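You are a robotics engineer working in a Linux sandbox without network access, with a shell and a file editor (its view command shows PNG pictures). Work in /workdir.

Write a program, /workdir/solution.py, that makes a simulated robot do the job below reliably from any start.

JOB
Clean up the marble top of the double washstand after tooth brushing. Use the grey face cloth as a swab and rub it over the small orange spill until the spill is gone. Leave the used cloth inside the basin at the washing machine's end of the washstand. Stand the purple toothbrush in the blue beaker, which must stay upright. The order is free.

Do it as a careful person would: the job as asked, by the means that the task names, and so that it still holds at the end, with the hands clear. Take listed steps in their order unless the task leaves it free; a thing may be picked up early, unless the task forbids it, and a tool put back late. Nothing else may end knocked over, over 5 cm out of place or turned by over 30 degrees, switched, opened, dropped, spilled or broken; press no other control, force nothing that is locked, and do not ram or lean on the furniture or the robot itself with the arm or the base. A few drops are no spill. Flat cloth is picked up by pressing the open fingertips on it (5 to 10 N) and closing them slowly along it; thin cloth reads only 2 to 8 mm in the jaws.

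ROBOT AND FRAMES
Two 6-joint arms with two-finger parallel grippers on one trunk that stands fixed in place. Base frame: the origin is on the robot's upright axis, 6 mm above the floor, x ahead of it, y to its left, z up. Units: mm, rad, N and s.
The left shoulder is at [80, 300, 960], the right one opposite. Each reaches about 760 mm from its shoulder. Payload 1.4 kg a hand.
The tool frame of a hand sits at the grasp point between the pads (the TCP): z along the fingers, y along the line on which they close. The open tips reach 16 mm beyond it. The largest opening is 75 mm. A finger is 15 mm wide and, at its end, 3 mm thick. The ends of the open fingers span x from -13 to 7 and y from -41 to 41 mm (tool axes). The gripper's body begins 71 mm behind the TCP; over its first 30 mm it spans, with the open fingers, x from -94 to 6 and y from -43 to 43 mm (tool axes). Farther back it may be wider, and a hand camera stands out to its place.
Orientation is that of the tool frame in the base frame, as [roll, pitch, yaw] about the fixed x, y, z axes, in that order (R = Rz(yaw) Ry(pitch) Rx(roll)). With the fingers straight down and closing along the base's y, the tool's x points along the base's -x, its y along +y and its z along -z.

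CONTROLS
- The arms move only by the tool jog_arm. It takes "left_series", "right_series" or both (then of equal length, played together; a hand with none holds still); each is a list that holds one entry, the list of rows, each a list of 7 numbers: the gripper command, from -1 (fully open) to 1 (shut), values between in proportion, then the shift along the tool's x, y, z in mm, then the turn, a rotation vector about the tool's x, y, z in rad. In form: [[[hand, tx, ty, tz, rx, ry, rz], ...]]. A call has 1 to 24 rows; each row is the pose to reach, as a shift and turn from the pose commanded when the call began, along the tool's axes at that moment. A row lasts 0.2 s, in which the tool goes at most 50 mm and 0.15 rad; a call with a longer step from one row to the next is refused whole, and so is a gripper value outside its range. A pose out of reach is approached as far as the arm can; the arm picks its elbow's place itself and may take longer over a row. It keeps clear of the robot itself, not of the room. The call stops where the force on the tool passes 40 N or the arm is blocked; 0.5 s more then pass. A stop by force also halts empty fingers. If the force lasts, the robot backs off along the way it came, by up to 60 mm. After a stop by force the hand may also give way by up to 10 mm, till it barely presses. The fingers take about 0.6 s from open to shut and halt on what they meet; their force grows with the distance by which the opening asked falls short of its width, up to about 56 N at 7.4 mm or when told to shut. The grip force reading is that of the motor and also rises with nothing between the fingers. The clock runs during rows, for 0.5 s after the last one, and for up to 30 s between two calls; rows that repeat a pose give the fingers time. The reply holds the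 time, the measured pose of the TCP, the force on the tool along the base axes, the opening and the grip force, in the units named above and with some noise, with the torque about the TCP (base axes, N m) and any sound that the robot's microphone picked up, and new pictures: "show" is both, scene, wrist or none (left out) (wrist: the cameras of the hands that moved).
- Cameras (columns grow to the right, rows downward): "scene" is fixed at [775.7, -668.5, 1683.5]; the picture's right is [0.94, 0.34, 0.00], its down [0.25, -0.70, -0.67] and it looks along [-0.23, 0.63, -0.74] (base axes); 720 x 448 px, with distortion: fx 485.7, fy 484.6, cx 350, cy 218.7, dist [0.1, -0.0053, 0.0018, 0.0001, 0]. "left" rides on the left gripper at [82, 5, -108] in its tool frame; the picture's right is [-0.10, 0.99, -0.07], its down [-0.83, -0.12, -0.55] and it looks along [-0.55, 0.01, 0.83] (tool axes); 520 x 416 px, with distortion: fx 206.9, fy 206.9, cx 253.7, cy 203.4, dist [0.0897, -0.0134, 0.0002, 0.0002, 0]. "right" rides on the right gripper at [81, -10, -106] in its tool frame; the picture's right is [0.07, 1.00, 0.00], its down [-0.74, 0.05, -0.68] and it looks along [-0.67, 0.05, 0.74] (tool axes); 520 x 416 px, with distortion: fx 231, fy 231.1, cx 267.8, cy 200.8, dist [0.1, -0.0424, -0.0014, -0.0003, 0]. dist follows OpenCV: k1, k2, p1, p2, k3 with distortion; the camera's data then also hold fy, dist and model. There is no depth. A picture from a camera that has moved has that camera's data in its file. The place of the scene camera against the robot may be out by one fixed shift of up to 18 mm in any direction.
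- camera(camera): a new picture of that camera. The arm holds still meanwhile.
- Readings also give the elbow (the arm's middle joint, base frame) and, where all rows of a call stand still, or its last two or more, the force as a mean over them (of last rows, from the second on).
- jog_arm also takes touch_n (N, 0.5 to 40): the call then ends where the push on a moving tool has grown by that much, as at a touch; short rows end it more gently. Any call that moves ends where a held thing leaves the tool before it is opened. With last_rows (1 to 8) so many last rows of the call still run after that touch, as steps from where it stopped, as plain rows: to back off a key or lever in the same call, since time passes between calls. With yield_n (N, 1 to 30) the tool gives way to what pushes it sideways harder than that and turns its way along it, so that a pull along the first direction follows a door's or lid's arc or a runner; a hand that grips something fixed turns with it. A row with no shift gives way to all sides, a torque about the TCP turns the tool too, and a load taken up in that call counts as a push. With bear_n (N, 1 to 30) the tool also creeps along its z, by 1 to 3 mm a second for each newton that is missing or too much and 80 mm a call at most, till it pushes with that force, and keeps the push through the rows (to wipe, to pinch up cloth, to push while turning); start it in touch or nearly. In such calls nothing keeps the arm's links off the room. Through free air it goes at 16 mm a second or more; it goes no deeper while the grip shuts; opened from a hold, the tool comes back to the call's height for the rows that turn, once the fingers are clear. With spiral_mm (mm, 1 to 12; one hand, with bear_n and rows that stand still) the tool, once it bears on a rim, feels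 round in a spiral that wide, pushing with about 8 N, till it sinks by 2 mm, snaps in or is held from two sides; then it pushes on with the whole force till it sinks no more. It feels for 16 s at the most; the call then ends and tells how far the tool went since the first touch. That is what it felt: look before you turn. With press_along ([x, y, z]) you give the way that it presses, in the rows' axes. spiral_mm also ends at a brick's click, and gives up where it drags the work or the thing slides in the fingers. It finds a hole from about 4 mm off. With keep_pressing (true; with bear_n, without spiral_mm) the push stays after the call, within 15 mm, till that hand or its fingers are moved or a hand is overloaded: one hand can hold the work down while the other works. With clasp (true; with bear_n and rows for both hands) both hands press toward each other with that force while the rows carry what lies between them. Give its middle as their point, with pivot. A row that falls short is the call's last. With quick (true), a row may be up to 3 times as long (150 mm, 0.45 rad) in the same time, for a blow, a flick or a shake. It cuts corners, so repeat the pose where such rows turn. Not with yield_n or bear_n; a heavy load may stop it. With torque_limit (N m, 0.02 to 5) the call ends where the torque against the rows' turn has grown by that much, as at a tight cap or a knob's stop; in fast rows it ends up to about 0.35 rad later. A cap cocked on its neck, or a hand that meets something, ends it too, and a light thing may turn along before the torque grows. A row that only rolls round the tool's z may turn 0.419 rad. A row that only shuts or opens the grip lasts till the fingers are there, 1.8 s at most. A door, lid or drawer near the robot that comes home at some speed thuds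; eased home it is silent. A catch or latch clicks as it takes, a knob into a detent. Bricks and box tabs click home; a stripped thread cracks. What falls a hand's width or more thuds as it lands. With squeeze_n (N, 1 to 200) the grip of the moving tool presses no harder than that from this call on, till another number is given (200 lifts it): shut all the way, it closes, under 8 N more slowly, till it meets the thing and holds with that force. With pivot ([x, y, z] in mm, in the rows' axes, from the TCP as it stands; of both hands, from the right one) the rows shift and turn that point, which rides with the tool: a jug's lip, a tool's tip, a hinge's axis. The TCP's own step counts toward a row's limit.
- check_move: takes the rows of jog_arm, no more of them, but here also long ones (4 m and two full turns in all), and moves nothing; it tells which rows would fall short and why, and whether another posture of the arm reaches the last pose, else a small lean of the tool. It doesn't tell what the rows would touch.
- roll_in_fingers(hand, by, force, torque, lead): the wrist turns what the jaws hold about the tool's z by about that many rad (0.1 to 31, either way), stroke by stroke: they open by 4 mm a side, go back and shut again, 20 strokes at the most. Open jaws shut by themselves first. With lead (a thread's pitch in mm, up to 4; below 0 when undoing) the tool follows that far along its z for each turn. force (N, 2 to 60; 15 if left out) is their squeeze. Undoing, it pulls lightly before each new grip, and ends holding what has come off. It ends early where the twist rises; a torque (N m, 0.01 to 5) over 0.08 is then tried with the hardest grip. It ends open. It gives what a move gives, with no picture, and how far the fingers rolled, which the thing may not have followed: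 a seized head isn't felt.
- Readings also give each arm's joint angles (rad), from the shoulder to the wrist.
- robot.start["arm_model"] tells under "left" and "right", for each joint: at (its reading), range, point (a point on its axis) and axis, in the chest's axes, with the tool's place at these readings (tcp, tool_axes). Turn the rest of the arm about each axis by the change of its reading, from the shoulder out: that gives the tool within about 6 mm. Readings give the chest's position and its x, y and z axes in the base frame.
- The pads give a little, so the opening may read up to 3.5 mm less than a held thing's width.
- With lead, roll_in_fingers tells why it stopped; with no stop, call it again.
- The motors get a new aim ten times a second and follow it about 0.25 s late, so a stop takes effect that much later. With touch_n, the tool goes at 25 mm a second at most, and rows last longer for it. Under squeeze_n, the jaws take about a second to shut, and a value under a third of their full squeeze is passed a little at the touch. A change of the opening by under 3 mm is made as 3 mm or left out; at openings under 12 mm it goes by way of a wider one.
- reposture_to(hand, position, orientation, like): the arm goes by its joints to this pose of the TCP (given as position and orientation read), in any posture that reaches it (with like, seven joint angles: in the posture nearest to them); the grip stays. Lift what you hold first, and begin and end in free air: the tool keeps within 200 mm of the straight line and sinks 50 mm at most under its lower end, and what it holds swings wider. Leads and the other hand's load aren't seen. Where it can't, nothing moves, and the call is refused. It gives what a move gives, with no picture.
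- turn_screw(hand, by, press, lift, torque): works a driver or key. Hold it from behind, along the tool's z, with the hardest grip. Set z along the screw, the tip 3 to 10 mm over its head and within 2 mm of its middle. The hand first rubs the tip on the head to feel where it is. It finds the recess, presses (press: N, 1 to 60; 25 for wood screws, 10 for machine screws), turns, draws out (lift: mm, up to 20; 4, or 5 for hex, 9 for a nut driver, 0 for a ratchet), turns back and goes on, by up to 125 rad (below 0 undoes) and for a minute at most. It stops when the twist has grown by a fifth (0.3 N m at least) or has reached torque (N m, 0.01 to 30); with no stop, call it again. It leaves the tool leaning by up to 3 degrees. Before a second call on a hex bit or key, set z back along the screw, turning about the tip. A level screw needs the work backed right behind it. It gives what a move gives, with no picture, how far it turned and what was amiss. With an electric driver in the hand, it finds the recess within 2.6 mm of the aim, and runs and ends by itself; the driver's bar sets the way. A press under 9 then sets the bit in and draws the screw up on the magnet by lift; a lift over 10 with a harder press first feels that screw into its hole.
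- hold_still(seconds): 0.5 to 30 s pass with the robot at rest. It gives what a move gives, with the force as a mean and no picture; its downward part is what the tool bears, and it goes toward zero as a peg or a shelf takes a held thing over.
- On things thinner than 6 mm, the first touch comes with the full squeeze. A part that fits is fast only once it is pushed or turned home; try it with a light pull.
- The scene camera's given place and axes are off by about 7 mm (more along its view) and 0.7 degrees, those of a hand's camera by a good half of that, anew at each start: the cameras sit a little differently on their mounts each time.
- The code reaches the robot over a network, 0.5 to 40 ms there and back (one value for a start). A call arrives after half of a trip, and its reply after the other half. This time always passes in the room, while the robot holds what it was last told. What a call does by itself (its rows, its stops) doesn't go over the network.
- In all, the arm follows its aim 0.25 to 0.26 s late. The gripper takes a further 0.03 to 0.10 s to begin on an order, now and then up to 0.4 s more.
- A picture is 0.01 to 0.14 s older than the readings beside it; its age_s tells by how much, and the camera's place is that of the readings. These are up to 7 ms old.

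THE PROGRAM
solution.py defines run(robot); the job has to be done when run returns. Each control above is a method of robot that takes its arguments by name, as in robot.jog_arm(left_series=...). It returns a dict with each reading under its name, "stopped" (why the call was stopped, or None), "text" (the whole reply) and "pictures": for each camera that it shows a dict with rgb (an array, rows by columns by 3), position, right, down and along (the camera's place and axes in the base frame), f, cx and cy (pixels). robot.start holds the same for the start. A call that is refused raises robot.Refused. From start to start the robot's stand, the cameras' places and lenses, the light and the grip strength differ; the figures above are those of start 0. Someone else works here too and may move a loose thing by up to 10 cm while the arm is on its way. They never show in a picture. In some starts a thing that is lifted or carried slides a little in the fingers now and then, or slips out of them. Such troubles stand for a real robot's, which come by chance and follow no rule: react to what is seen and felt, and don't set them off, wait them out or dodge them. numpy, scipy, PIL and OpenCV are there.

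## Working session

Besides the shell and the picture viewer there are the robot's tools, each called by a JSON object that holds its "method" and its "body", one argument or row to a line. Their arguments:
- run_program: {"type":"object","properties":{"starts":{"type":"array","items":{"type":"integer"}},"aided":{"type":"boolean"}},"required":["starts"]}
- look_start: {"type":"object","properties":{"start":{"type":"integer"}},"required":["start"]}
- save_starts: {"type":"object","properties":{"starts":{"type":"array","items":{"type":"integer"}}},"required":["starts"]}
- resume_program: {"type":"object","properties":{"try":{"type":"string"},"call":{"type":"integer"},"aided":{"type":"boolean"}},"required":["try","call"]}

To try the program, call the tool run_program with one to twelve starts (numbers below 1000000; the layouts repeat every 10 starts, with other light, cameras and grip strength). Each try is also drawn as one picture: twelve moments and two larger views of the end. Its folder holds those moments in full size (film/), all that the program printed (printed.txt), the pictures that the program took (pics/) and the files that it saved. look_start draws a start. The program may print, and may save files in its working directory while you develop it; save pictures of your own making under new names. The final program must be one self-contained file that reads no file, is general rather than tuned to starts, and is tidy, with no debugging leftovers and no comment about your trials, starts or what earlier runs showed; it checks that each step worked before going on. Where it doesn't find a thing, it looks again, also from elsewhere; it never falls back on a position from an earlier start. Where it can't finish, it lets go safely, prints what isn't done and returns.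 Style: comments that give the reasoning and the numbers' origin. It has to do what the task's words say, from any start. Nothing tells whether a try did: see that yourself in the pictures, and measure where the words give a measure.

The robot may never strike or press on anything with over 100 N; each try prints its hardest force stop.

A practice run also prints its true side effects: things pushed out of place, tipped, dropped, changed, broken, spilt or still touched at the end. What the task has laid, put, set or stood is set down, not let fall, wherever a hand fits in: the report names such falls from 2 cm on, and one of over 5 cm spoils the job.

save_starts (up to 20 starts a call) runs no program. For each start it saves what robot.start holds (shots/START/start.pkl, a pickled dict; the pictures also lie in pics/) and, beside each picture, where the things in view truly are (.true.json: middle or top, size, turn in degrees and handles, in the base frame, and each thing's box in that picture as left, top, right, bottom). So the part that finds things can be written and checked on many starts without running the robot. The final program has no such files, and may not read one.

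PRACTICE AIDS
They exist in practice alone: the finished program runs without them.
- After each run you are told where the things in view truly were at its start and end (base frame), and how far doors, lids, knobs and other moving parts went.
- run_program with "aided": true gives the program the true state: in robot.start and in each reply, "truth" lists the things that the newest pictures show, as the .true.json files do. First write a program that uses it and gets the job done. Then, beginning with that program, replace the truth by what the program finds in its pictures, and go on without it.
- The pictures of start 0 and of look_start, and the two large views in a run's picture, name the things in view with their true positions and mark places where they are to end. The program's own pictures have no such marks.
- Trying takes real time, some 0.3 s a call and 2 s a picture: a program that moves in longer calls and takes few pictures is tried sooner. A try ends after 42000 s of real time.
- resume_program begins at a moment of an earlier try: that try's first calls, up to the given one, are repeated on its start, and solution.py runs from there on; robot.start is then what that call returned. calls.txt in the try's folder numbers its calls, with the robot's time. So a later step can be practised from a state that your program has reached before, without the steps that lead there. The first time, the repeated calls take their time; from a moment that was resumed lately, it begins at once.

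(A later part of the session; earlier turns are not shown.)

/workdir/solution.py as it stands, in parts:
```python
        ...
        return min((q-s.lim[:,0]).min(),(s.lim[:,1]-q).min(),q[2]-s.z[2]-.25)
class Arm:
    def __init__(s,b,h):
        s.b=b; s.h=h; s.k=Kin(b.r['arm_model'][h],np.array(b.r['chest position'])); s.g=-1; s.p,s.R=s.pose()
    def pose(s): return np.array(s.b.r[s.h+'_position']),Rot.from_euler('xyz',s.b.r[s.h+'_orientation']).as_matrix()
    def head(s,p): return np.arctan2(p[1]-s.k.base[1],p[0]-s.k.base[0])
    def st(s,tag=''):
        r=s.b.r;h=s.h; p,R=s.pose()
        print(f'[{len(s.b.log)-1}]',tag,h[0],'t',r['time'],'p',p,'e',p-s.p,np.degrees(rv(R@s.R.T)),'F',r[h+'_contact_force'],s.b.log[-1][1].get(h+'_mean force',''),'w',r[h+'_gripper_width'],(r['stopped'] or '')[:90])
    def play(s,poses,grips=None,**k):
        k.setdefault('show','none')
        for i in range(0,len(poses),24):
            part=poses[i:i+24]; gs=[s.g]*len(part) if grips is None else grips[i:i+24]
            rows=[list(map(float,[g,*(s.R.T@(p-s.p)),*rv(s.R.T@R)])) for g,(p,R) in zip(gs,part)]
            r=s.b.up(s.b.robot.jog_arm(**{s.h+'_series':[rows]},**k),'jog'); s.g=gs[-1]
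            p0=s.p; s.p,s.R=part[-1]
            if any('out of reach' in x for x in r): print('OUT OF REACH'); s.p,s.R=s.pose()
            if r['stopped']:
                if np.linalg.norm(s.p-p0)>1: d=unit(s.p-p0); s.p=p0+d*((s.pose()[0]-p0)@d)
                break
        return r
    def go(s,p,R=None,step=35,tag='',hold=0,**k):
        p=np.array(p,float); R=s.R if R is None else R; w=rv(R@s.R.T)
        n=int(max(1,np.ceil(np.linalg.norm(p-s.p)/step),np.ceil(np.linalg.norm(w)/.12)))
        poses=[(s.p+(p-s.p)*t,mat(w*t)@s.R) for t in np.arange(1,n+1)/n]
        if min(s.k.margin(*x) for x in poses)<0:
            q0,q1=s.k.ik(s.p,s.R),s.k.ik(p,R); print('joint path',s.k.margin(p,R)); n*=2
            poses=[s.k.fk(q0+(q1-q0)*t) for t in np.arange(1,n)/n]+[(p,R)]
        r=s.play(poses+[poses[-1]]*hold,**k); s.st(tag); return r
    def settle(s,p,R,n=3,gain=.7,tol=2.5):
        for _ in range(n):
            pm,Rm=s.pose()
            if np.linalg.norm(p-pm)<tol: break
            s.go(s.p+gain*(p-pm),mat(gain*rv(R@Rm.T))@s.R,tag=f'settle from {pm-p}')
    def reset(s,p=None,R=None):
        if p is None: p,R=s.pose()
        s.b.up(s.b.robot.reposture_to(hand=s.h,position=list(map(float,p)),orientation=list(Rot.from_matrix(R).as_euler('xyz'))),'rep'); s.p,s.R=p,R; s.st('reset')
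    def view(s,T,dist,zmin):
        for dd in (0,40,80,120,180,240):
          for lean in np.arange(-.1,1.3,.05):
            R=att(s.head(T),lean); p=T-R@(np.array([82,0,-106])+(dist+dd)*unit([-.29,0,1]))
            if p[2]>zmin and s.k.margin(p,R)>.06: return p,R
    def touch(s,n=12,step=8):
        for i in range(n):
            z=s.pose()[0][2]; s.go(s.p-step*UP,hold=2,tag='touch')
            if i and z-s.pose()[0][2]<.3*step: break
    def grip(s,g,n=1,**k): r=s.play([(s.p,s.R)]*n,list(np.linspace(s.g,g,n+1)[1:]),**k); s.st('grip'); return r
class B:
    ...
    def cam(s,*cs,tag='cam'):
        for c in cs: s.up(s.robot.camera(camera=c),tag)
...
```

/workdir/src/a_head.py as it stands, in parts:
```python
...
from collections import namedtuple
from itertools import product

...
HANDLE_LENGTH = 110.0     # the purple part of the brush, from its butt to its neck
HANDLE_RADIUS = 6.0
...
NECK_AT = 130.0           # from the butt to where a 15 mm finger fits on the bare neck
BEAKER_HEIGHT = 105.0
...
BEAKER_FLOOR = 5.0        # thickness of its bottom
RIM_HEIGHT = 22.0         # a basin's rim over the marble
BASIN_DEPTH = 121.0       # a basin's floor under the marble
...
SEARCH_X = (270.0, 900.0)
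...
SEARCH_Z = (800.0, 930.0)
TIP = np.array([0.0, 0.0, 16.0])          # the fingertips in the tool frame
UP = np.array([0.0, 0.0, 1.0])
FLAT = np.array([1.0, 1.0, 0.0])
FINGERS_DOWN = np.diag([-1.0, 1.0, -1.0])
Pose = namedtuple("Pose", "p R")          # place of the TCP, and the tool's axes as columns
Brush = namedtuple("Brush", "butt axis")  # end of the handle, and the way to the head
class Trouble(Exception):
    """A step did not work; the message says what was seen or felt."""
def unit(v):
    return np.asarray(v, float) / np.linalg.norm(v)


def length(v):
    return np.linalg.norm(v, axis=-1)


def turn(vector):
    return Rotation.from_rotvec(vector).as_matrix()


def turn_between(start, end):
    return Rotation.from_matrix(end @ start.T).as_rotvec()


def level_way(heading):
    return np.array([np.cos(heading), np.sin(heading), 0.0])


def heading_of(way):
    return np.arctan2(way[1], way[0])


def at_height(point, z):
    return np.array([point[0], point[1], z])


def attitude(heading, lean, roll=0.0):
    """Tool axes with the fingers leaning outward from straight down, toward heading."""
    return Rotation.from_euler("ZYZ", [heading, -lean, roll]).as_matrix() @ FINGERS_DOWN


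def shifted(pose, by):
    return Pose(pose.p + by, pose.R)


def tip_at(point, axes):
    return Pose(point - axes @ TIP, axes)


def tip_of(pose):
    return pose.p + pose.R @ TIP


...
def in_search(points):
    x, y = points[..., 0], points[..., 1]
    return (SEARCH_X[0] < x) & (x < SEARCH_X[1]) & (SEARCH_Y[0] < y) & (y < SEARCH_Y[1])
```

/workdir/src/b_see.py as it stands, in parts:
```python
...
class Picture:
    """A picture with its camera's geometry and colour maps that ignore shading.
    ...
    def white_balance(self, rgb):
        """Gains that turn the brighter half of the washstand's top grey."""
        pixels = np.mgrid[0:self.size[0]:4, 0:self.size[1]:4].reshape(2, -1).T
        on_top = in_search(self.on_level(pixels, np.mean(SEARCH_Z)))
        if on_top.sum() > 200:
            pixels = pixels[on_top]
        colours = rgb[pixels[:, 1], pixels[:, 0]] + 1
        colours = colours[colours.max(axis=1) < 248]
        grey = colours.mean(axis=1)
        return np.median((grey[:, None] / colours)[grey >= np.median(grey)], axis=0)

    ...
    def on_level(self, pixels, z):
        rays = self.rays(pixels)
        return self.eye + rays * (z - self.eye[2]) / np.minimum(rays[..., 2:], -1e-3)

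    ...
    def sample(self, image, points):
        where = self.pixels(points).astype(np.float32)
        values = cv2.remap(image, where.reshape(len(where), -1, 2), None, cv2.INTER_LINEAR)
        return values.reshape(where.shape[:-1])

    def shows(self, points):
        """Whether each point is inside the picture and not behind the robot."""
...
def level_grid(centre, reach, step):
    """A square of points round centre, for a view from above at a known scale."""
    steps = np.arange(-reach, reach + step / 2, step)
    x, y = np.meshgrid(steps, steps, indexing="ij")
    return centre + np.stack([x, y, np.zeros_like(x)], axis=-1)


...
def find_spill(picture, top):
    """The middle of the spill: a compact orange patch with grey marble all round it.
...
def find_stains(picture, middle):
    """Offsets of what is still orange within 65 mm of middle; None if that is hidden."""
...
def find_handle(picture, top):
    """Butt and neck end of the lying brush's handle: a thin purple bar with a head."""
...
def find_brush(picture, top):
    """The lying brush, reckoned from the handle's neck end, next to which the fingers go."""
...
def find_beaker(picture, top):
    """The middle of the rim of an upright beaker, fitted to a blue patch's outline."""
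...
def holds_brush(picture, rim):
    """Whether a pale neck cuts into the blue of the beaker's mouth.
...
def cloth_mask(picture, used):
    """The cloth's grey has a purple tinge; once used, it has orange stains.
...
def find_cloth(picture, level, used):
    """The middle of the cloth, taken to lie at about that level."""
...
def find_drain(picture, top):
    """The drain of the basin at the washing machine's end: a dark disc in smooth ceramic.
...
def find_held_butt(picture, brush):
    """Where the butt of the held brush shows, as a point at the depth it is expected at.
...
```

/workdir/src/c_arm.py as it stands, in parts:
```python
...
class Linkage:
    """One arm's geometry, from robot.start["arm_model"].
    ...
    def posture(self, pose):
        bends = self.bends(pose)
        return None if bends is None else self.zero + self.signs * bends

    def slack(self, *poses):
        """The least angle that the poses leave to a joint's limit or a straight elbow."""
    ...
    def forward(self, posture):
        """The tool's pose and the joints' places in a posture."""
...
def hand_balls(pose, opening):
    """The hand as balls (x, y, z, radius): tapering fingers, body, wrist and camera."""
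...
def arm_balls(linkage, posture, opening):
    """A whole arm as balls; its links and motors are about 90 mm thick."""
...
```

```bash
cd /workdir && python3 - <<'EOF'
s=open('src/c_arm.py').read().rstrip()+'''


class Arm:
    """One arm.  Moves count from its last command, which the soft arm trails by up to a
    centimetre, so that command is kept as aim beside the measured pose."""

    def __init__(self, robot, side, readings):
        self.robot, self.side, self.readings = robot, side, readings
        self.linkage = Linkage(readings["arm_model"][side], np.array(readings["chest position"]))
        self.aim, self.gap = self.pose, FULL_GAP
        # High and drawn in, a hand is clear of the washstand and of the other arm.
        self.home = Pose(self.linkage.turret * [1, 1.1, 0] + [220, 0, 1080], attitude(0, 0.35))

    def read(self, name):
        return np.array(self.readings[f"{self.side}_{name}"])

    @property
    def pose(self):
        axes = Rotation.from_euler("xyz", self.read("orientation")).as_matrix()
        return Pose(self.read("position"), axes)

    @property
    def opening(self):
        return self.read("gripper_width")

    def balls(self):
        return arm_balls(self.linkage, self.read("joint angles")[Linkage.JOINTS], self.opening)

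    def heading(self, point):
        return heading_of(point - self.linkage.turret)

    def reaches(self, pose, *shifts):
        """Whether the pose, also when shifted so, leaves the joints 3 degrees to spare."""
        return self.linkage.slack(pose, *(shifted(pose, by) for by in shifts)) > 0.05

    def choose(self, poses, *shifts):
        """The first of the poses that is in reach."""
        for pose in poses:
            if self.reaches(pose, *shifts):
                return pose
        raise Trouble(f"a place is out of the {self.side} arm's reach")

    def upright_at(self, point, roll, *shifts):
        """The pose with the fingertips at point that leans no more than the reach needs."""
        return self.choose((tip_at(point, attitude(self.heading(point), lean, roll))
                            for lean in np.arange(0, 1.2, 0.03)), *shifts)

    def viewpoint(self, target, distance, floor):
        """The steepest pose above floor that shows the target just clear of the fingers."""
        poses = (Pose(target - axes @ (HAND_EYE + far * FREE_SIGHT), axes)
                 for far in distance + np.arange(0, 300, 30)
                 for axes in (attitude(self.heading(target), lean)
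                              for lean in np.arange(-0.1, 1.3, 0.05)))
        return self.choose(pose for pose in poses if tip_of(pose)[2] > floor)

    def play(self, poses, gaps=None):
        """Go through the poses, one a row, with the fingers at these gaps."""
        rows = list(zip(poses, [self.gap] * len(poses) if gaps is None else gaps))
        for first in range(0, len(rows), 24):
            part, (origin, axes) = rows[first:first + 24], self.aim
            series = [np.r_[1 - 2 * gap / FULL_GAP, (pose.p - origin) @ axes,
                            turn_between(axes, pose.R) @ axes].tolist() for pose, gap in part]
            reply = self.robot.jog_arm(show="none", **{f"{self.side}_series": [series]})
            self.readings.update(reply)
            self.aim, self.gap = part[-1]
            if reply["stopped"] or "out of reach" in reply["text"]:
                self.retake_aim()
                raise Trouble(reply["stopped"] or f"the {self.side} arm fell short")

    def retake_aim(self):
        """A call that ends early leaves the command unknown: command the measured pose."""
        self.aim = self.pose
        with suppress(self.robot.Refused):
            self.readings.update(self.robot.reposture_to(
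                hand=self.side, position=self.read("position").tolist(),
                orientation=self.read("orientation").tolist(),
                like=self.read("joint angles").tolist()))

    def path(self, goal, step):
        """Rows to the goal: straight, or joint by joint where that line is out of reach."""
        start, swing = self.aim, turn_between(self.aim.R, goal.R)
        count = int(max(length(goal.p - start.p) / step, length(swing) / 0.12)) + 1
        poses = [Pose(start.p + share * (goal.p - start.p), turn(share * swing) @ start.R)
                 for share in np.arange(1, count + 1) / count]
        ends = self.linkage.posture(start), self.linkage.posture(goal)
        if self.linkage.slack(*poses) > 0.02 or any(end is None for end in ends):
            return poses
        between = np.linspace(*ends, 2 * count + 1)[1:-1]
        return [self.linkage.forward(posture)[0] for posture in between] + [goal]

    def move(self, goal, step=35.0, gap=None):
        self.gap = self.gap if gap is None else gap
        self.play(self.path(goal, step))

    def grip(self, gap, rows=3):
        self.play([self.aim] * rows, np.linspace(self.gap, gap, rows + 1)[1:])

    def rise_to(self, z):
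        """Lift the fingertips straight up to z, leaning outward if the reach needs it."""
        tip = tip_of(self.pose)
        if tip[2] < z - 10:
            hinge = np.cross(level_way(self.heading(tip)), UP)
            self.move(self.choose(tip_at(at_height(tip, z), turn(lean * hinge) @ self.aim.R)
                                  for lean in np.arange(0, 1, 0.05)), step=20)

    def sink(self):
        """Aim 8 mm lower.  Gives how far the hand followed and the push that it meets."""
        before = self.pose.p[2]
        self.play([shifted(self.aim, -8 * UP)] * 3)     # rows at rest give a mean force
        return before - self.pose.p[2], self.read("mean force")[2]

    def feel_down(self, depth):
        """Sink till the fingers bear on something.

        The joints' friction alone can stall the hand or read as a few newtons, so a
        touch needs both signs at once.
        """
        for _ in range(int(depth / 8) + 3):
            sunk, push = self.sink()
            if sunk < 3 and push > 4.5 or push > 15:
                return
        raise Trouble("the fingers met nothing where a surface was seen")
'''
open('src/c_arm.py','w').write(s)
s=open('src/a_head.py').read()
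s=s.replace("from itertools import product","from contextlib import suppress\nfrom itertools import product")
s=s.replace('''UP = np.array''','''HAND_EYE = np.array([82.0, 0.0, -107.0])  # a hand's camera there
FREE_SIGHT = np.array([-0.28, 0.0, 0.96])     # its line of sight 17 degrees off the tips
FULL_GAP = 75.0
CLEARANCE = 130.0         # fingertips over the marble: a rim, a hanging cloth and some sag

UP = np.array''',1)
open('src/a_head.py','w').write(s)
s=open('src/b_see.py').read()
s=s.replace('''        on_top = in_search(self.on_level(pixels, np.mean(SEARCH_Z)))
''','''        points = self.on_level(pixels, np.mean(SEARCH_Z))
        # The near 180 mm of the search area may show the floor and the cupboard's doors.
        on_top = in_search(points) & (points[:, 0] > SEARCH_X[0] + 180) & self.shows(points)
''')
open('src/b_see.py','w').write(s)
EOF
cat > src/d_job.py <<'EOF'
class Body:
    """Both arms and all cameras, and the best knowledge of the marble's height."""

    def __init__(self, robot):
        readings = dict(robot.start)
        self.robot = robot
        self.left, self.right = self.arms = [Arm(robot, side, readings)
                                             for side in ("left", "right")]
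        self.top = np.mean(SEARCH_Z)      # good for pointing a camera; measured later
        self.gains = {}

    def other(self, arm):
        return self.right if arm is self.left else self.left

    def picture(self, camera):
        """A new picture.  A camera's colour cast is fixed, so its first balance is kept."""
        data = self.robot.camera(camera=camera)["pictures"][camera]
        balls = np.vstack([arm.balls() for arm in self.arms])
        picture = Picture(data, balls, self.gains.get(camera))
        self.gains[camera] = picture.gain
        return picture

    def travel(self, arm, goal, gap=None):
        arm.rise_to(self.top + CLEARANCE)
        arm.move(goal, gap=gap)

    def rest(self, *arms):
        for arm in arms:
            if length(arm.aim.p - arm.home.p) > 1:
                self.travel(arm, arm.home)

    def look(self, arm, target, distance):
        """A picture of the target from an empty hand."""
        self.travel(arm, arm.viewpoint(target, distance, self.top + CLEARANCE), FULL_GAP)
        return self.picture(arm.side)

    def seek(self, name, find):
        """What find makes of the scene, or else of views from each hand in turn."""
        found = find(self.picture("scene"), self.top)
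        for arm in (self.right, self.left):
            for heading, reach in product((0.0, 0.6, -0.6), (400.0, 600.0)):
                if found is None:
                    self.rest(self.other(arm))
                    spot = at_height(arm.linkage.turret + reach * level_way(heading), self.top)
                    found = find(self.look(arm, spot, 380), self.top)
        return seen(found, name)


def seen(found, name):
    if found is None:
        raise Trouble(f"the {name} is not to be seen")
    return found


# ------------------------------------------------------------------------------ the job

class BrushWork:
    """Standing the toothbrush in the beaker, bristles up.

    The fingers take it across its neck, which stays above the rim.  Swinging the hand
    from upright to level then hangs it butt down, as low as the beaker's floor.
    """
    FLOOR = BEAKER_FLOOR - BEAKER_HEIGHT - 8      # from the rim; the arm stops 8 mm short

    def __init__(self, body):
        self.body = body
        self.arm = self.grasp = self.rim = None
        self.held = None                          # the brush in the tool's frame

    def in_hand(self):
        return self.held is not None and self.arm.gap == 0 and self.arm.opening > 3

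    def stand(self):
        if not self.in_hand():
            self.pick_up()
        self.lower(self.line_up())

    def stands(self):
        """Whether the beaker is seen upright with the brush in it."""
        if self.held is None or self.in_hand():
            return False
        self.arm.rise_to(self.rim[2] + 70)
        pictures = self.body.look(self.arm, self.rim - 30 * UP, 350), self.body.picture("scene")
        rims = [(picture, find_beaker(picture, self.body.top)) for picture in pictures]
        return any(rim is not None and holds_brush(picture, rim) for picture, rim in rims)

    def put_back(self):
        if self.in_hand():
            self.body.rest(self.body.other(self.arm))
            self.arm.move(self.hanging(self.arm, self.held, -170, 50))
            self.arm.move(shifted(self.grasp, 30 * UP))
            self.arm.feel_down(50)
            self.arm.grip(35)

    def hanging(self, arm, held, out, up):
        """The pose that hangs the butt so far beyond and above the middle of the rim.

        The head slants toward the robot, to come to rest on the near side of the rim.
        """
        heading = arm.heading(self.rim)
        butt = self.rim + out * level_way(heading) + up * UP
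        plumb = np.arctan2(-held.axis[0], -held.axis[2])
        return arm.choose(Pose(butt - axes @ held.butt, axes) for axes in (
            attitude(heading, plumb + slant) for slant in np.arange(0.25, 0.7, 0.05)))

    def plan(self, brush, arms):
        """The arm and the pose that take the brush most squarely and reach the beaker.

        The wrist can't point straight down far from the shoulder, so the hand may tilt
        along the brush (0.35 rad makes it level at the beaker), sway across it, or be
        skewed against it, which the closing fingers straighten.
        """
        neck = brush.butt + NECK_AT * brush.axis - HANDLE_RADIUS * UP
        angles = sorted(product(np.arange(-0.15, 0.5, 0.1), *[np.arange(-0.4, 0.45, 0.1)] * 2),
                        key=lambda a: abs(a[0] - 0.35) + 2.2 * abs(a[1]) + 2 * abs(a[2]))
        for (tilt, sway, skew), arm in product(angles, arms):
            heading = heading_of(brush.axis) + skew
            grasp = tip_at(neck, turn(sway * level_way(heading)) @ attitude(heading, -tilt))
            if arm.reaches(grasp, 35 * UP):
                axis = level_way(heading) @ grasp.R
                with suppress(Trouble):
                    for up in (50, self.FLOOR):
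                        self.hanging(arm, Brush(TIP - NECK_AT * axis, axis), 25, up)
                    return arm, grasp
        raise Trouble("the toothbrush lies out of reach")

    def locate(self):
        """Find beaker and brush, and gauge the top's height by how long the handle looks."""
        body = self.body
        body.rest(*body.arms)
        self.rim = at_height(body.seek("beaker", find_beaker), body.top + BEAKER_HEIGHT)
        brush = body.seek("toothbrush", find_brush)
        middle = brush.butt + 90 * brush.axis
        arm = min(body.arms, key=lambda arm: length(middle - arm.linkage.turret))
        body.rest(body.other(arm))
        picture = body.look(arm, middle, 240)
        butt, end = seen(find_handle(picture, body.top), "toothbrush")
        drop = (picture.eye[2] - butt[2]) * HANDLE_LENGTH / length(end - butt)
        body.top = picture.eye[2] - drop - HANDLE_RADIUS
        return seen(find_brush(picture, body.top), "toothbrush")

    def pick_up(self):
        body = self.body
        arm, grasp = self.plan(self.locate(), body.arms)
        body.rest(body.other(arm))
        for _ in range(3):
            # The brush may have been moved meanwhile: look from just above it, and once
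            # more with the fingers down.  They open only as far as the narrow ledge allows.
            arm.move(shifted(grasp, 35 * UP), gap=38)
            brush = seen(find_brush(body.picture(arm.side), body.top), "toothbrush")
            arm.move(shifted(self.plan(brush, [arm])[1], 25 * UP))
            arm.feel_down(60)
            body.top = min(ball[2] - ball[3] for ball in hand_balls(arm.pose, arm.opening))
            brush = seen(find_brush(body.picture(arm.side), body.top), "toothbrush")
            grasp = self.plan(brush, [arm])[1]
            if length((tip_of(grasp) - tip_of(arm.pose)) * FLAT) < 11:
                break
            arm.move(shifted(arm.pose, 35 * UP))
        else:
            raise Trouble("the fingers did not come down round the toothbrush's neck")
        # The jaws will turn the brush into their own plane, the tool's x and z.
        axis = unit(brush.axis @ arm.pose.R * [1, 0, 1])
        along = (tip_of(arm.pose) - brush.butt) @ brush.axis
        self.arm, self.grasp, self.held = arm, grasp, Brush(0.8 * TIP - along * axis, axis)
        arm.grip(0)
        arm.move(shifted(grasp, 35 * UP), step=20)
        if not self.in_hand():
            raise Trouble("the jaws are empty after closing on the toothbrush")

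    def line_up(self):
        """Bring the butt over the rim's middle, watched by the scene and the free hand.

        A camera's place is too unsure to aim by, but its error cancels between a butt and
        a rim in one picture.  That holds across its line of sight, so two cameras give
        the whole offset.  Returns the rim as each of them saw it.
        """
        body, arm, helper = self.body, self.arm, self.body.other(self.arm)
        pictures = body.look(helper, self.rim, 480), body.picture("scene")
        rims = [rim for rim in (find_beaker(picture, body.top) for picture in pictures)
                if rim is not None]
        self.rim = at_height(np.mean(seen(rims or None, "beaker"), axis=0),
                             body.top + BEAKER_HEIGHT)
        arm.move(self.hanging(arm, self.held, -170, 50), step=25)
        for up in (50, 25, 25, 25, 25):
            arm.move(self.hanging(arm, self.held, 0, up), step=20)
            place, axes = arm.pose
            brush = Brush(place + axes @ self.held.butt, axes @ self.held.axis)
            rims, weights, offsets = {}, [], []
            for camera in ("scene", helper.side):
                picture = body.picture(camera)
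                rim, butt = find_beaker(picture, body.top), find_held_butt(picture, brush)
                if rim is not None and butt is not None:
                    sight = unit(butt - picture.eye)
                    # Errors are about 4 mm across the sight and 25 mm along it.
                    weights.append(np.eye(3) - (1 - 4 / 25) * np.outer(sight, sight))
                    offsets.append(weights[-1] @ (butt - rim))
                    rims[camera] = rim
            seen(rims or None, "toothbrush over the beaker")
            offset = np.linalg.lstsq(np.vstack(weights), np.hstack(offsets), rcond=None)[0]
            self.rim = brush.butt - offset
            # The mouth leaves the handle 30 mm to each side.
            if up < 50 and length(offset * FLAT) < 8:
                return rims
        raise Trouble("the toothbrush does not come over the beaker")

    def lower(self, rims):
        """Set the butt on the beaker's floor and let go, unless the beaker has shifted."""
        body, arm = self.body, self.arm
        above = arm.aim
        try:
            arm.move(self.hanging(arm, self.held, 10, self.FLOOR), step=12)
            for camera, before in rims.items():
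                rim = find_beaker(body.picture(camera), body.top)
                if rim is not None and length((rim - before) * FLAT) > 25:
                    raise Trouble("the beaker has moved from under the toothbrush")
            # Take the push off first, or the soft arm would spring down on to the rim.
            arm.move(Pose(arm.pose.p + 3 * UP, arm.aim.R))
        except Trouble:
            arm.move(above, step=15)
            raise
        arm.grip(34, rows=4)
        # Up before back: fingers that drag over the rim would tip the beaker.
        arm.move(shifted(arm.aim, 35 * UP - 10 * arm.aim.R[:, 2]), step=20)
        arm.move(shifted(arm.aim, 30 * UP - 70 * arm.aim.R[:, 2]))
        body.rest(body.other(arm))


class ClothWork:
    """Wiping the spill and leaving the cloth in the basin, with the hand on that side."""
    ROLL = 1.5        # turns the camera and the gripper's body away from rim and tap

    def __init__(self, body):
        self.body, self.arm = body, body.right
        self.drain = self.pinch = None
        self.spill = self.watched = None          # best estimate; as the left hand sees it
        self.stains = None                        # what is left of it, as offsets
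        self.used = False
        self.misses = 0

    def in_hand(self):
        """Cloth reads 2 to 8 mm in the jaws, but a thin fold may read nothing: then look."""
        arm = self.arm
        if self.pinch is None or arm.gap > 0:
            return False
        if arm.opening > 1:
            return True
        picture = self.body.picture(arm.side)
        below = level_grid(tip_of(arm.pose) - 15 * UP, 20, 2)
        return picture.sample(cloth_mask(picture, self.used), below).mean() > 0.25

    def locate_spill(self):
        body = self.body
        body.rest(*body.arms)
        spill = body.seek("spill", find_spill)
        body.rest(self.arm)
        self.watched = seen(find_spill(body.look(body.left, spill, 300), body.top), "spill")
        self.post = body.left.aim
        self.spill = (spill + self.watched) / 2

    def locate_drain(self):
        """A hand's camera is exact sideways, but its pitch is unsure: average the range."""
        body, arm = self.body, self.arm
        drain = body.seek("basin's drain", find_drain)
        body.rest(body.left)
        near = seen(find_drain(body.look(arm, drain, 380), body.top), "basin's drain")
        way = level_way(arm.heading(near))
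        self.drain = near + way * np.clip((drain - near) @ way / 2, -25, 25)

    def sight_cloth(self, picture, top):
        return find_cloth(picture, top + RIM_HEIGHT / 2, self.used)

    def pinch_pose(self, cloth):
        """Fingers level with each other, closing along the front rim if they can."""
        arm = self.arm
        # After a miss, try another part of the cloth.
        point = cloth + [(-6, 8, -18)[self.misses % 3], 0, 0]
        square = tip_at(point, FINGERS_DOWN)
        return square if arm.reaches(square, 45 * UP) else arm.upright_at(point, 0, 45 * UP)

    def pick_up(self):
        body, arm = self.body, self.arm
        if self.drain is None:
            self.locate_drain()
        cloth = body.seek("cloth", self.sight_cloth)
        body.rest(body.left)
        cloth = seen(self.sight_cloth(body.look(arm, cloth, 260), body.top), "cloth")
        for _ in range(3):                        # it may be moved while the hand comes
            arm.move(shifted(self.pinch_pose(cloth), 45 * UP))
            before = cloth
            cloth = seen(self.sight_cloth(body.picture(arm.side), body.top), "cloth")
            if length(cloth - before) < 20:
                break
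        self.pinch = self.pinch_pose(cloth)
        self.misses += 1
        arm.move(shifted(self.pinch, 25 * UP))
        arm.feel_down(80)
        if arm.read("mean force")[2] < 9:         # 7 N, and the 2 N that friction reads
            arm.sink()
        with suppress(Trouble):                   # a fold that gives way reads as a loss
            arm.grip(0, rows=10)
        arm.grip(0, rows=1)
        arm.rise_to(body.top + CLEARANCE)
        if not self.in_hand():
            raise Trouble("the cloth did not come up with the fingers")
        self.misses = 0

    def over(self, point):
        return self.arm.upright_at(at_height(point, self.body.top + CLEARANCE), self.ROLL)

    def bed(self):
        """Where the cloth is to lie: on the basin's floor, with the fingers off the stopper."""
        return self.drain + [-30, 55, 0]

    def wipe(self):
        """One pass: press the cloth on and rub in a spiral that ends in the middle."""
        body, arm = self.body, self.arm
        if self.spill is None:
            self.locate_spill()
        if not self.in_hand():
            self.pick_up()
        body.rest(body.left)
        # The spill's radius is about 28 mm and its place is unsure by about 15 mm.
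        middle, radius = self.spill, 45
        if self.used and self.stains is not None:
            middle, radius = self.spill + self.stains.mean(axis=0), 35
        way = level_way(arm.heading(middle))
        touch = arm.upright_at(middle, self.ROLL, 40 * UP, radius * way, radius * way - 30 * UP)
        body.travel(arm, self.over(middle))
        arm.move(shifted(touch, 30 * UP), step=15)
        arm.feel_down(60)
        for _ in range(3):
            if arm.read("mean force")[2] < 8:
                arm.sink()
        # Leaning fingers skid outward under the push; aim that much nearer.
        pressed = shifted(arm.aim, (middle - tip_of(arm.pose)) * FLAT)
        radii = np.interp(np.arange(96), [0, 24, 40, 95], [0, radius, radius, 0])
        self.used = True
        arm.play([shifted(pressed, r * level_way(row * np.pi / 6)) for row, r in enumerate(radii)])

    def wiped(self):
        """Whether the left hand sees bare marble from where it saw the spill before."""
        body = self.body
        if not self.used:
            return False
        body.travel(self.arm, self.over(self.bed()))
        body.travel(body.left, self.post)
        stains = seen(find_stains(body.picture("left"), self.watched), "wiped marble")
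        body.rest(body.left)
        self.stains = stains
        return len(stains) < 3                    # under 10 mm2 is grain

    def stow(self):
        body, arm = self.body, self.arm
        if not self.in_hand():
            self.pick_up()
        touch = arm.upright_at(self.bed(), self.ROLL, (BASIN_DEPTH + RIM_HEIGHT) * UP)
        body.travel(arm, self.over(self.bed()))
        arm.move(shifted(touch, (BASIN_DEPTH + RIM_HEIGHT) * UP), step=25)
        self.set_down(touch)

    def set_down(self, touch):
        arm = self.arm
        arm.move(shifted(touch, 45 * UP), step=15)
        arm.feel_down(80)
        arm.move(Pose(arm.pose.p + 10 * UP, arm.aim.R))
        arm.grip(40, rows=4)
        arm.rise_to(self.body.top + RIM_HEIGHT)

    def stowed(self):
        """Whether the cloth is seen on the basin's floor, which spans 160 by 240 mm."""
        if self.drain is None or self.in_hand():
            return False
        picture = self.body.look(self.arm, self.drain, 380)
        cloth = find_cloth(picture, self.drain[2] + 15, self.used)
        return cloth is not None and length((cloth - self.drain) * FLAT) < 120

    def put_back(self):
        if self.in_hand():
            self.body.travel(self.arm, self.over(self.pinch.p))
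            self.set_down(self.pinch)


def run(robot):
    body = Body(robot)
    brush, cloth = BrushWork(body), ClothWork(body)

    def attempt(action, *arguments):
        try:
            return action(*arguments)
        except (Trouble, robot.Refused) as trouble:
            print(f"Trouble: {trouble}.")
            return None

    def achieve(work, check, tries):
        for _ in range(tries):
            attempt(work)
            if attempt(check):
                return True
        return False

    if not achieve(brush.stand, brush.stands, 5):
        print("Not done: the toothbrush is not seen standing in the beaker.")
        attempt(brush.put_back)
    if not achieve(cloth.wipe, cloth.wiped, 10):
        print("Not done: the spill is not seen to be gone.")
    if not achieve(cloth.stow, cloth.stowed, 3):
        print("Not done: the cloth is not seen in the basin.")
        attempt(cloth.put_back)
    for arm in body.arms:
        attempt(body.rest, arm)
EOF
cat > dev/trace.py <<'EOF'


# ---- dev tracing
import pickle, sys, traceback, time as _time
_run = run
def _f(v):
    if v is None: return '--'
    if isinstance(v, Pose): return 'P' + _f(v.p)
    if isinstance(v, Brush): return 'B' + _f(v.butt) + _f(100 * v.axis)
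    if isinstance(v, Arm): return v.side[0]
    if isinstance(v, Picture): return 'pic%d%s' % (v.k, v.cam[0])
    if isinstance(v, np.ndarray): return '(' + ','.join('%d' % round(x) for x in v.ravel()) + ')' if v.size <= 6 else 'n%d' % len(v) + _f(v.mean(axis=0))
    if isinstance(v, (tuple, list)): return ' '.join(_f(x) for x in v)
    if isinstance(v, dict): return ' '.join(k[0] + _f(x) for k, x in v.items())
    if isinstance(v, float): return '%.1f' % v
    if callable(v): return ''
    return str(v)
class _Proxy:
    def __init__(s, robot):
        s.r = robot; s.start = robot.start; s.Refused = robot.Refused; s.log = [('start', robot.start)]; s.tag = ['']; s.t = 0
    def __getattr__(s, n):
        f = getattr(s.r, n)
        def g(**k):
            r = f(**k); s.log.append((s.tag[-1], r)); s.t = r.get('time', s.t)
            for x in r:
                if 'sound' in x or 'heard' in x or 'reach' in x: print('  !!', len(s.log) - 1, x, r[x])
            return r
        return g
def run(robot):
    px = _Proxy(robot); so = sys.stdout; out = open('out.txt', 'w')
    class Tee:
        def write(s, x): out.write(x); so.write(x)
        def flush(s): pass
    sys.stdout = Tee()
    def wrap(owner, name, tag=False, state=False):
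        f = owner[name] if isinstance(owner, dict) else getattr(owner, name)
        def g(*a, **k):
            if tag: px.tag.append(name); print(f'[{len(px.log)-1} t{px.t}] >> {type(a[0]).__name__}.{name}', file=out)
            try: r = f(*a, **k)
            finally:
                if tag: px.tag.pop()
            extra = ''
            if state: s = a[0]; extra = f' e{_f(s.pose.p - s.aim.p)} lean {np.arccos(-s.aim.R[2,2]):.2f} F{_f(s.read("contact_force"))} w{s.opening}'
            print(f'[{len(px.log)-1}] {name} {_f(a[1:] if tag else a)} -> {_f(r)}{extra}', file=out)
            return r
        if isinstance(owner, dict): owner[name] = g
        else: setattr(owner, name, g)
    pic = Body.picture
    def picture(s, camera):
        p = pic(s, camera); p.k = len(px.log) - 1; p.cam = camera; return p
    Body.picture = picture
    G = globals()
    for n in list(G):
        if n.startswith('find_') and n != 'find_handle' or n == 'holds_brush': wrap(G, n)
    for n in ('move', 'grip', 'sink'): wrap(Arm, n, state=True)
    for c in (BrushWork, ClothWork):
        for n in list(vars(c)):
            if callable(getattr(c, n)) and n[0] != '_' and n not in ('hanging', 'over', 'bed', 'sight_cloth', 'pinch_pose', 'in_hand', 'grasps', 'in_basin'): wrap(c, n, tag=True)
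    if 'sabotage' in G: G['sabotage'](px)
    t0 = _time.process_time()
    try: _run(px)
    except Exception: print('CRASH'); traceback.print_exc(file=sys.stdout)
    finally:
        print('cpu', _time.process_time() - t0, file=out)
        sys.stdout = so; out.close(); pickle.dump(px.log, open('log.pkl', 'wb'))
EOF
cat > dev/build.sh <<'EOF'
#!/bin/bash
cd /workdir
python3 - "$@" <<'PY'
import sys,glob
s='\n\n\n'.join(open(f).read().strip('\n') for f in sorted(glob.glob('src/*.py')))+'\n'
for a in sys.argv[1:]: s+=open('dev/%s.py'%a).read()
open('solution.py','w').write(s); compile(s,'s','exec'); print(len(s.splitlines()),'lines')
PY
EOF
chmod +x dev/build.sh; mv dev/trace.py dev/tracer.py; dev/build.sh tracer; python3 -m pyflakes solution.py 2>&1 | head; df -h /workdir | tail -1; du -sh runs
```

```text
1099 lines
python3.13: No module named pyflakes
/dev/vda        252G  2.0G   80G   3% /
464M	runs
```

{"method": "run_program", "body": {
  "starts": [20,24]
}}

```text
start 20: the program ran to its end; ended at 138 s after 96 calls; force stops 0; side effects: none; picture: runs/009_start20/film.png
truly, at the start (base frame, mm): grey face cloth middle [441.0, -315.0, 862.0], its own corners [[398.0, -251.0, 824.0], [398.0, -382.0, 823.0], [509.0, -373.0, 871.0], [502.0, -244.0, 871.0]], 75% lying open; right basin top [654.0, -308.0, 738.0], turned -87.0 degrees; toothbrush middle [410.0, 174.0, 867.0], turned -89.0 degrees; rinsing beaker middle [739.0, 83.0, 912.0], turned -72.0 degrees; right basin stopper middle [674.0, -307.0, 751.0], slid to 15.0 (shut 0.0, open 15.0); top vanity drawer middle [576.0, 68.0, 745.0], slid to 0.0 (shut 0.0, open 336.0); left basin stopper middle [637.0, 462.0, 751.0], slid to 15.0 (shut 0.0, open 15.0); right basin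 tap lever middle [806.0, -322.0, 1000.0], turned to -0.0 degrees (shut 0.0, open 28.0)
truly, at the end (base frame, mm): grey face cloth middle [654.0, -234.0, 754.0], its own corners [[607.0, -309.0, 741.0], [650.0, -260.0, 741.0], [616.0, -173.0, 760.0], [634.0, -174.0, 761.0]], 38% lying open; right basin top [654.0, -308.0, 738.0], turned -87.0 degrees; toothbrush middle [716.0, 90.0, 943.0], turned 165.0 degrees; rinsing beaker middle [739.0, 83.0, 912.0], turned -72.0 degrees
truly, parts that move: right basin stopper slides from 0 (shut) to 15 (open) mm: 15 at the start, 15 to 15 on the way, 15 at the end; top vanity drawer slides from 0 (shut) to 336 (open) mm: 0 at the start, 0 to 0 on the way, 0 at the end; left basin stopper slides from 0 (shut) to 15 (open) mm: 15 at the start, 15 to 15 on the way, 15 at the end; right basin tap lever turns from 0 (shut) to 28 (open) degrees: -0 at the start, -0 to -0 on the way, -0 at the end; second vanity drawer slides from 0 (shut) to 336 (open) mm: 0 at the start, 0 to 0 on the way, 0 at the end; left basin tap lever turns from 0 (shut) to 28 (open) degrees: -0 at the start, -0 to -0 on the way, -0 at the end; lavender soap pump slides from 0 (shut) to 12 (open) mm: -0 at the start, -0 to -0 on the way, -0 at the end; left basin tap head turns from -60 (shut) to 60 (open) degrees: 58 at the start, 58 to 58 on the way, 58 at the end

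start 24: the program ran to its end; ended at 135 s after 97 calls; force stops 0; side effects: none; picture: runs/009_start24/film.png
truly, at the start (base frame, mm): grey face cloth middle [378.0, -247.0, 873.0], its own corners [[335.0, -184.0, 834.0], [333.0, -314.0, 834.0], [445.0, -307.0, 881.0], [439.0, -178.0, 882.0]], 75% lying open; right basin top [590.0, -243.0, 749.0], turned -88.0 degrees; toothbrush middle [352.0, 238.0, 878.0], turned -90.0 degrees; rinsing beaker middle [678.0, 157.0, 923.0], turned -99.0 degrees; top vanity drawer middle [515.0, 134.0, 756.0], slid to 0.0 (shut 0.0, open 336.0); right basin stopper middle [610.0, -242.0, 761.0], slid to 15.0 (shut 0.0, open 15.0); second vanity drawer middle [506.0, 134.0, 572.0], slid to 0.0 (shut 0.0, open 336.0)
truly, at the end (base frame, mm): grey face cloth middle [594.0, -197.0, 761.0], its own corners [[596.0, -221.0, 750.0], [649.0, -235.0, 748.0], [580.0, -129.0, 762.0], [588.0, -131.0, 759.0]], 39% lying open; right basin top [590.0, -243.0, 749.0], turned -88.0 degrees; toothbrush middle [655.0, 163.0, 953.0], turned 170.0 degrees; rinsing beaker middle [678.0, 157.0, 923.0], turned -98.0 degrees; top vanity drawer middle [515.0, 134.0, 756.0], slid to 0.0 (shut 0.0, open 336.0)
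truly, parts that move: top vanity drawer slides from 0 (shut) to 336 (open) mm: 0 at the start, 0 to 0 on the way, 0 at the end; right basin stopper slides from 0 (shut) to 15 (open) mm: 15 at the start, 15 to 15 on the way, 15 at the end; second vanity drawer slides from 0 (shut) to 336 (open) mm: 0 at the start, 0 to 0 on the way, 0 at the end; right basin tap lever turns from 0 (shut) to 28 (open) degrees: -0 at the start, -0 to -0 on the way, -0 at the end; left basin tap lever turns from 0 (shut) to 28 (open) degrees: -0 at the start, -0 to -0 on the way, -0 at the end; left basin stopper slides from 0 (shut) to 15 (open) mm: 15 at the start, 15 to 15 on the way, 15 at the end; right basin tap head turns from -60 (shut) to 60 (open) degrees: 22 at the start, 22 to 22 on the way, 22 at the end; lavender soap pump slides from 0 (shut) to 12 (open) mm: -0 at the start, -0 to -0 on the way, -0 at the end
solution.py:1077: RuntimeWarning: invalid value encountered in arccos
  if state: s = a[0]; extra = f' e{_f(s.pose.p - s.aim.p)} lean {np.arccos(-s.aim.R[2,2]):.2f} F{_f(s.read("contact_force"))} w{s.opening}'
```

```bash
cd /workdir && sed -i 's/np.arccos(-s.aim.R\[2,2\])/np.arccos(min(1,-s.aim.R[2,2]))/' dev/tracer.py; cut -c1-170 runs/009_start20/out.txt
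```

```text
[0 t0] >> BrushWork.stand
[0 t0] >> BrushWork.pick_up
[0 t0] >> BrushWork.locate
[1] move l P(306,303,1011) -> -- e(0,0,-1) lean 0.01 F(0,0,-3) w75.1
[2] move l P(280,330,1080) -> -- e(2,-1,1) lean 0.35 F(4,-2,4) w75.1
[3] move r P(400,-301,1011) -> -- e(1,0,-2) lean 0.06 F(-2,-1,-2) w75.1
[4] move r P(280,-330,1080) -> -- e(1,2,1) lean 0.35 F(3,2,2) w75.1
[5] find_beaker pic5s 865.0 -> (733,53,989)
[6] find_brush pic6s 865.0 -> B(398,252,871)(3,-100,0)
[7] move l P(385,169,1022) -> -- e(1,2,2) lean 0.15 F(-7,4,-4) w75.1
[8] find_brush pic8l 850.4 -> B(414,255,856)(4,-100,0)
[8] locate  -> B(414,255,856)(4,-100,0)
[8 t8.6] >> BrushWork.plan
[8] plan B(414,255,856)(4,-100,0) l r -> l P(419,121,866)
[9] move l P(419,121,901) -> -- e(-2,1,3) lean 0.25 F(-3,4,-1) w38.1
[10] find_brush pic10l 850.4 -> B(401,260,856)(4,-100,0)
[10 t11.4] >> BrushWork.plan
[10] plan B(401,260,856)(4,-100,0) l -> l P(406,124,865)
[11] move l P(406,124,890) -> -- e(1,-1,4) lean 0.35 F(3,-3,2) w38.1
[12] sink l -> 7.2 1.9 e(1,-1,4) lean 0.35 F(1,0,1) w38.1
[13] sink l -> 6.8 1.6 e(2,-1,6) lean 0.35 F(0,0,2) w38.1
[14] sink l -> 2.6 4.6 e(2,-1,11) lean 0.35 F(1,-2,4) w37.7
[15] find_brush pic15l 861.4 -> B(401,264,867)(4,-100,0)
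[15 t15.7] >> BrushWork.plan
[15] plan B(401,264,867)(4,-100,0) l -> l P(406,128,876)
[16] grip l 0 -> -- e(4,-1,11) lean 0.35 F(0,-1,3) w7.8
[17] move l P(406,128,911) -> -- e(-1,1,-7) lean 0.35 F(0,-1,-2) w7.8
[17] pick_up  -> --
[17 t18.2] >> BrushWork.line_up
[18] move r P(467,-86,1164) -> -- e(-2,-4,3) lean 0.85 F(-6,-4,-7) w75.1
[20] find_beaker pic19r 861.4 -> (736,109,1009)
[20] find_beaker pic20s 861.4 -> (732,57,984)
[21] move l P(528,149,1149) -> -- e(0,-3,-4) lean 1.48 F(3,-1,4) w7.8
[22] move l P(690,97,1149) -> -- e(-3,0,3) lean 1.48 F(-13,4,-5) w7.8
[23] find_beaker pic23s 861.4 -> (732,57,984)
[23] find_held_butt pic23s B(732,83,1020)(-24,7,97) -> (724,73,1012)
[24] find_beaker pic24r 861.4 -> (736,109,1009)
[24] find_held_butt pic24r B(732,83,1020)(-24,7,97) -> (727,107,1047)
[25] move l P(693,94,1139) -> -- e(-3,0,6) lean 1.48 F(2,-2,3) w7.8
[26] find_beaker pic26s 861.4 -> (732,58,982)
[26] find_held_butt pic26s B(735,80,1013)(-24,7,97) -> (727,71,1006)
[27] find_beaker pic27r 861.4 -> (736,109,1009)
[27] find_held_butt pic27r B(735,80,1013)(-24,7,97) -> (730,107,1041)
[27] line_up  -> s(732,58,982) r(736,109,1009)
[27 t28.6] >> BrushWork.lower
[28] move l P(704,89,1005) -> -- e(-1,0,7) lean 1.48 F(-1,1,2) w7.8
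[29] find_beaker pic29s 861.4 -> (732,58,982)
[30] find_beaker pic30r 861.4 -> (736,109,1008)
[31] move l P(703,89,1015) -> -- e(-1,0,-6) lean 1.48 F(-3,1,-2) w7.8
[32] grip l 34 -> -- e(-1,0,-5) lean 1.48 F(-3,1,-2) w34.0
[33] move l P(694,92,1051) -> -- e(1,0,-13) lean 1.48 F(0,0,-2) w34.0
[34] move l P(627,114,1087) -> -- e(2,-1,-5) lean 1.48 F(8,-2,1) w34.0
[35] move r P(280,-330,1080) -> -- e(2,-1,1) lean 0.35 F(3,1,4) w75.1
[35] lower s(732,58,982) r(736,109,1009) -> --
[35] stand  -> --
[35 t39.3] >> BrushWork.stands
[36] move l P(572,132,1099) -> -- e(-1,1,4) lean 0.80 F(-10,4,-8) w75.1
[38] find_beaker pic37l 861.4 -> (745,76,975)
[38] find_beaker pic38s 861.4 -> (733,56,985)
[38] holds_brush pic37l (745,76,975) -> True
[38] stands  -> True
[38 t41.0] >> ClothWork.wipe
[38 t41.0] >> ClothWork.locate_spill
[39] move l P(280,330,1080) -> -- e(2,0,1) lean 0.35 F(4,-2,4) w75.1
[40] find_spill pic40s 861.4 -> (495,24,861)
[41] move l P(441,58,1031) -> -- e(-1,3,4) lean 0.35 F(-9,5,-6) w75.1
[42] find_spill pic42l 861.4 -> (511,25,861)
[42] locate_spill  -> --
[42 t46.5] >> ClothWork.pick_up
[42 t46.5] >> ClothWork.locate_drain
[43] find_drain pic43s 861.4 -> (664,-316,740)
[44] move l P(280,330,1080) -> -- e(3,0,0) lean 0.35 F(4,-1,4) w75.1
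[45] move r P(517,-312,1023) -> -- e(-1,-2,-2) lean 0.35 F(-11,0,-7) w75.1
[46] find_drain pic46r 861.4 -> (712,-292,740)
[46] locate_drain  -> --
[47] find_cloth pic47s 872.4 False -> (441,-368,872)
[48] move r P(429,-366,1015) -> -- e(1,1,-2) lean 0.15 F(1,0,0) w75.1
[49] find_cloth pic49r 872.4 False -> (459,-313,872)
[50] move r P(453,-313,933) -> -- e(-2,-1,2) lean 0.00 F(0,-1,-2) w75.1
[51] find_cloth pic51r 872.4 False -> (451,-310,872)
[52] move r P(445,-310,913) -> -- e(-2,-2,-6) lean 0.00 F(8,-2,-1) w75.1
[53] sink r -> 7.5 0.8 e(-2,-2,-5) lean 0.00 F(5,0,1) w75.1
[54] sink r -> 6.9 0.6 e(-2,-2,-4) lean 0.00 F(4,0,0) w75.1
[55] sink r -> 5.4 2.6 e(-3,-2,-1) lean 0.00 F(5,-1,1) w75.1
[56] sink r -> 4.6 3.4 e(-8,-1,2) lean 0.00 F(4,-1,4) w75.1
[57] sink r -> 2.7 5.9 e(-12,-1,7) lean 0.00 F(3,-1,5) w74.7
[58] sink r -> 4.3 6.8 e(-14,0,11) lean 0.00 F(3,-1,6) w74.7
[59] grip r 0 -> -- e(-14,-4,11) lean 0.00 F(-1,-1,6) w2.2
[60] grip r 0 -> -- e(-14,-4,11) lean 0.00 F(0,0,5) w2.2
[61] move r P(428,-315,1007) -> -- e(-1,2,-5) lean 0.10 F(5,0,1) w2.2
[61] pick_up  -> --
[62] move r P(497,21,1006) -> -- e(1,-2,4) lean 0.42 F(-9,-8,-6) w2.2
[63] move r P(498,21,906) -> -- e(1,1,9) lean 0.36 F(2,2,3) w2.2
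[64] sink r -> 9.6 2.0 e(0,1,7) lean 0.36 F(1,2,2) w2.2
[65] sink r -> 8.3 2.0 e(1,1,7) lean 0.36 F(1,1,2) w2.2
[66] sink r -> 5.7 2.4 e(1,1,9) lean 0.36 F(1,1,2) w2.2
[67] sink r -> 5.0 3.4 e(3,2,12) lean 0.36 F(2,2,3) w2.2
[68] sink r -> 0.8 5.8 e(7,4,19) lean 0.36 F(2,4,5) w2.2
[69] sink r -> 0.6 6.8 e(10,5,27) lean 0.36 F(2,2,6) w2.2
[70] sink r -> 0.3 8.4 e(13,6,34) lean 0.36 F(1,3,8) w2.2
[74] wipe  -> --
[74 t103.9] >> ClothWork.wiped
[75] move r P(504,23,1006) -> -- e(-2,2,2) lean 0.46 F(-10,-8,-6) w2.2
[76] move r P(649,-238,1005) -> -- e(-2,4,3) lean 0.60 F(-14,-2,-4) w2.2
[77] move l P(441,58,1031) -> -- e(-1,3,3) lean 0.35 F(-8,5,-6) w75.1
[78] find_stains pic78l (511,25,861) -> ()
[79] move l P(280,330,1080) -> -- e(3,-1,1) lean 0.35 F(3,0,2) w75.1
[79] wiped  -> True
[79 t113.6] >> ClothWork.stow
[80] move r P(649,-238,1005) -> -- e(-1,4,4) lean 0.60 F(-8,-2,-3) w2.2
[81] move r P(651,-238,898) -> -- e(2,2,6) lean 0.42 F(-11,-2,-2) w2.2
[81 t115.9] >> ClothWork.set_down
[82] move r P(651,-238,800) -> -- e(3,3,11) lean 0.42 F(3,1,2) w2.2
[83] sink r -> 6.6 2.0 e(4,3,12) lean 0.42 F(1,0,2) w2.2
[84] sink r -> 9.0 1.9 e(3,3,11) lean 0.42 F(0,0,1) w2.2
[85] sink r -> 7.1 2.0 e(4,3,12) lean 0.42 F(0,0,2) w2.2
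[86] sink r -> 8.1 2.6 e(4,3,12) lean 0.42 F(1,1,1) w2.2
[87] sink r -> 6.5 2.3 e(5,3,13) lean 0.42 F(2,1,2) w2.2
[88] sink r -> 3.2 3.1 e(6,2,18) lean 0.42 F(-1,0,2) w2.2
[89] sink r -> 2.9 4.9 e(9,1,23) lean 0.42 F(-8,-2,5) w2.2
[90] move r P(660,-237,777) -> -- e(4,1,12) lean 0.42 F(-16,-3,2) w2.2
[91] grip r 40 -> -- e(2,1,6) lean 0.42 F(-6,0,1) w40.0
[92] move r P(662,-236,898) -> -- e(-3,0,-13) lean 0.47 F(0,-2,-1) w40.0
[92] set_down P(651,-238,755) -> --
[92] stow  -> --
[92 t130.3] >> ClothWork.stowed
[93] move r P(657,-236,1004) -> -- e(0,1,-9) lean 0.62 F(14,2,3) w40.0
[94] move r P(527,-294,1015) -> -- e(1,1,-5) lean 0.40 F(10,0,4) w75.1
[95] find_cloth pic95r 755.4 True -> (683,-223,755)
[95] stowed  -> True
[96] move r P(280,-330,1080) -> -- e(1,-1,0) lean 0.35 F(4,1,3) w75.1
cpu 1.9611945220000002
```

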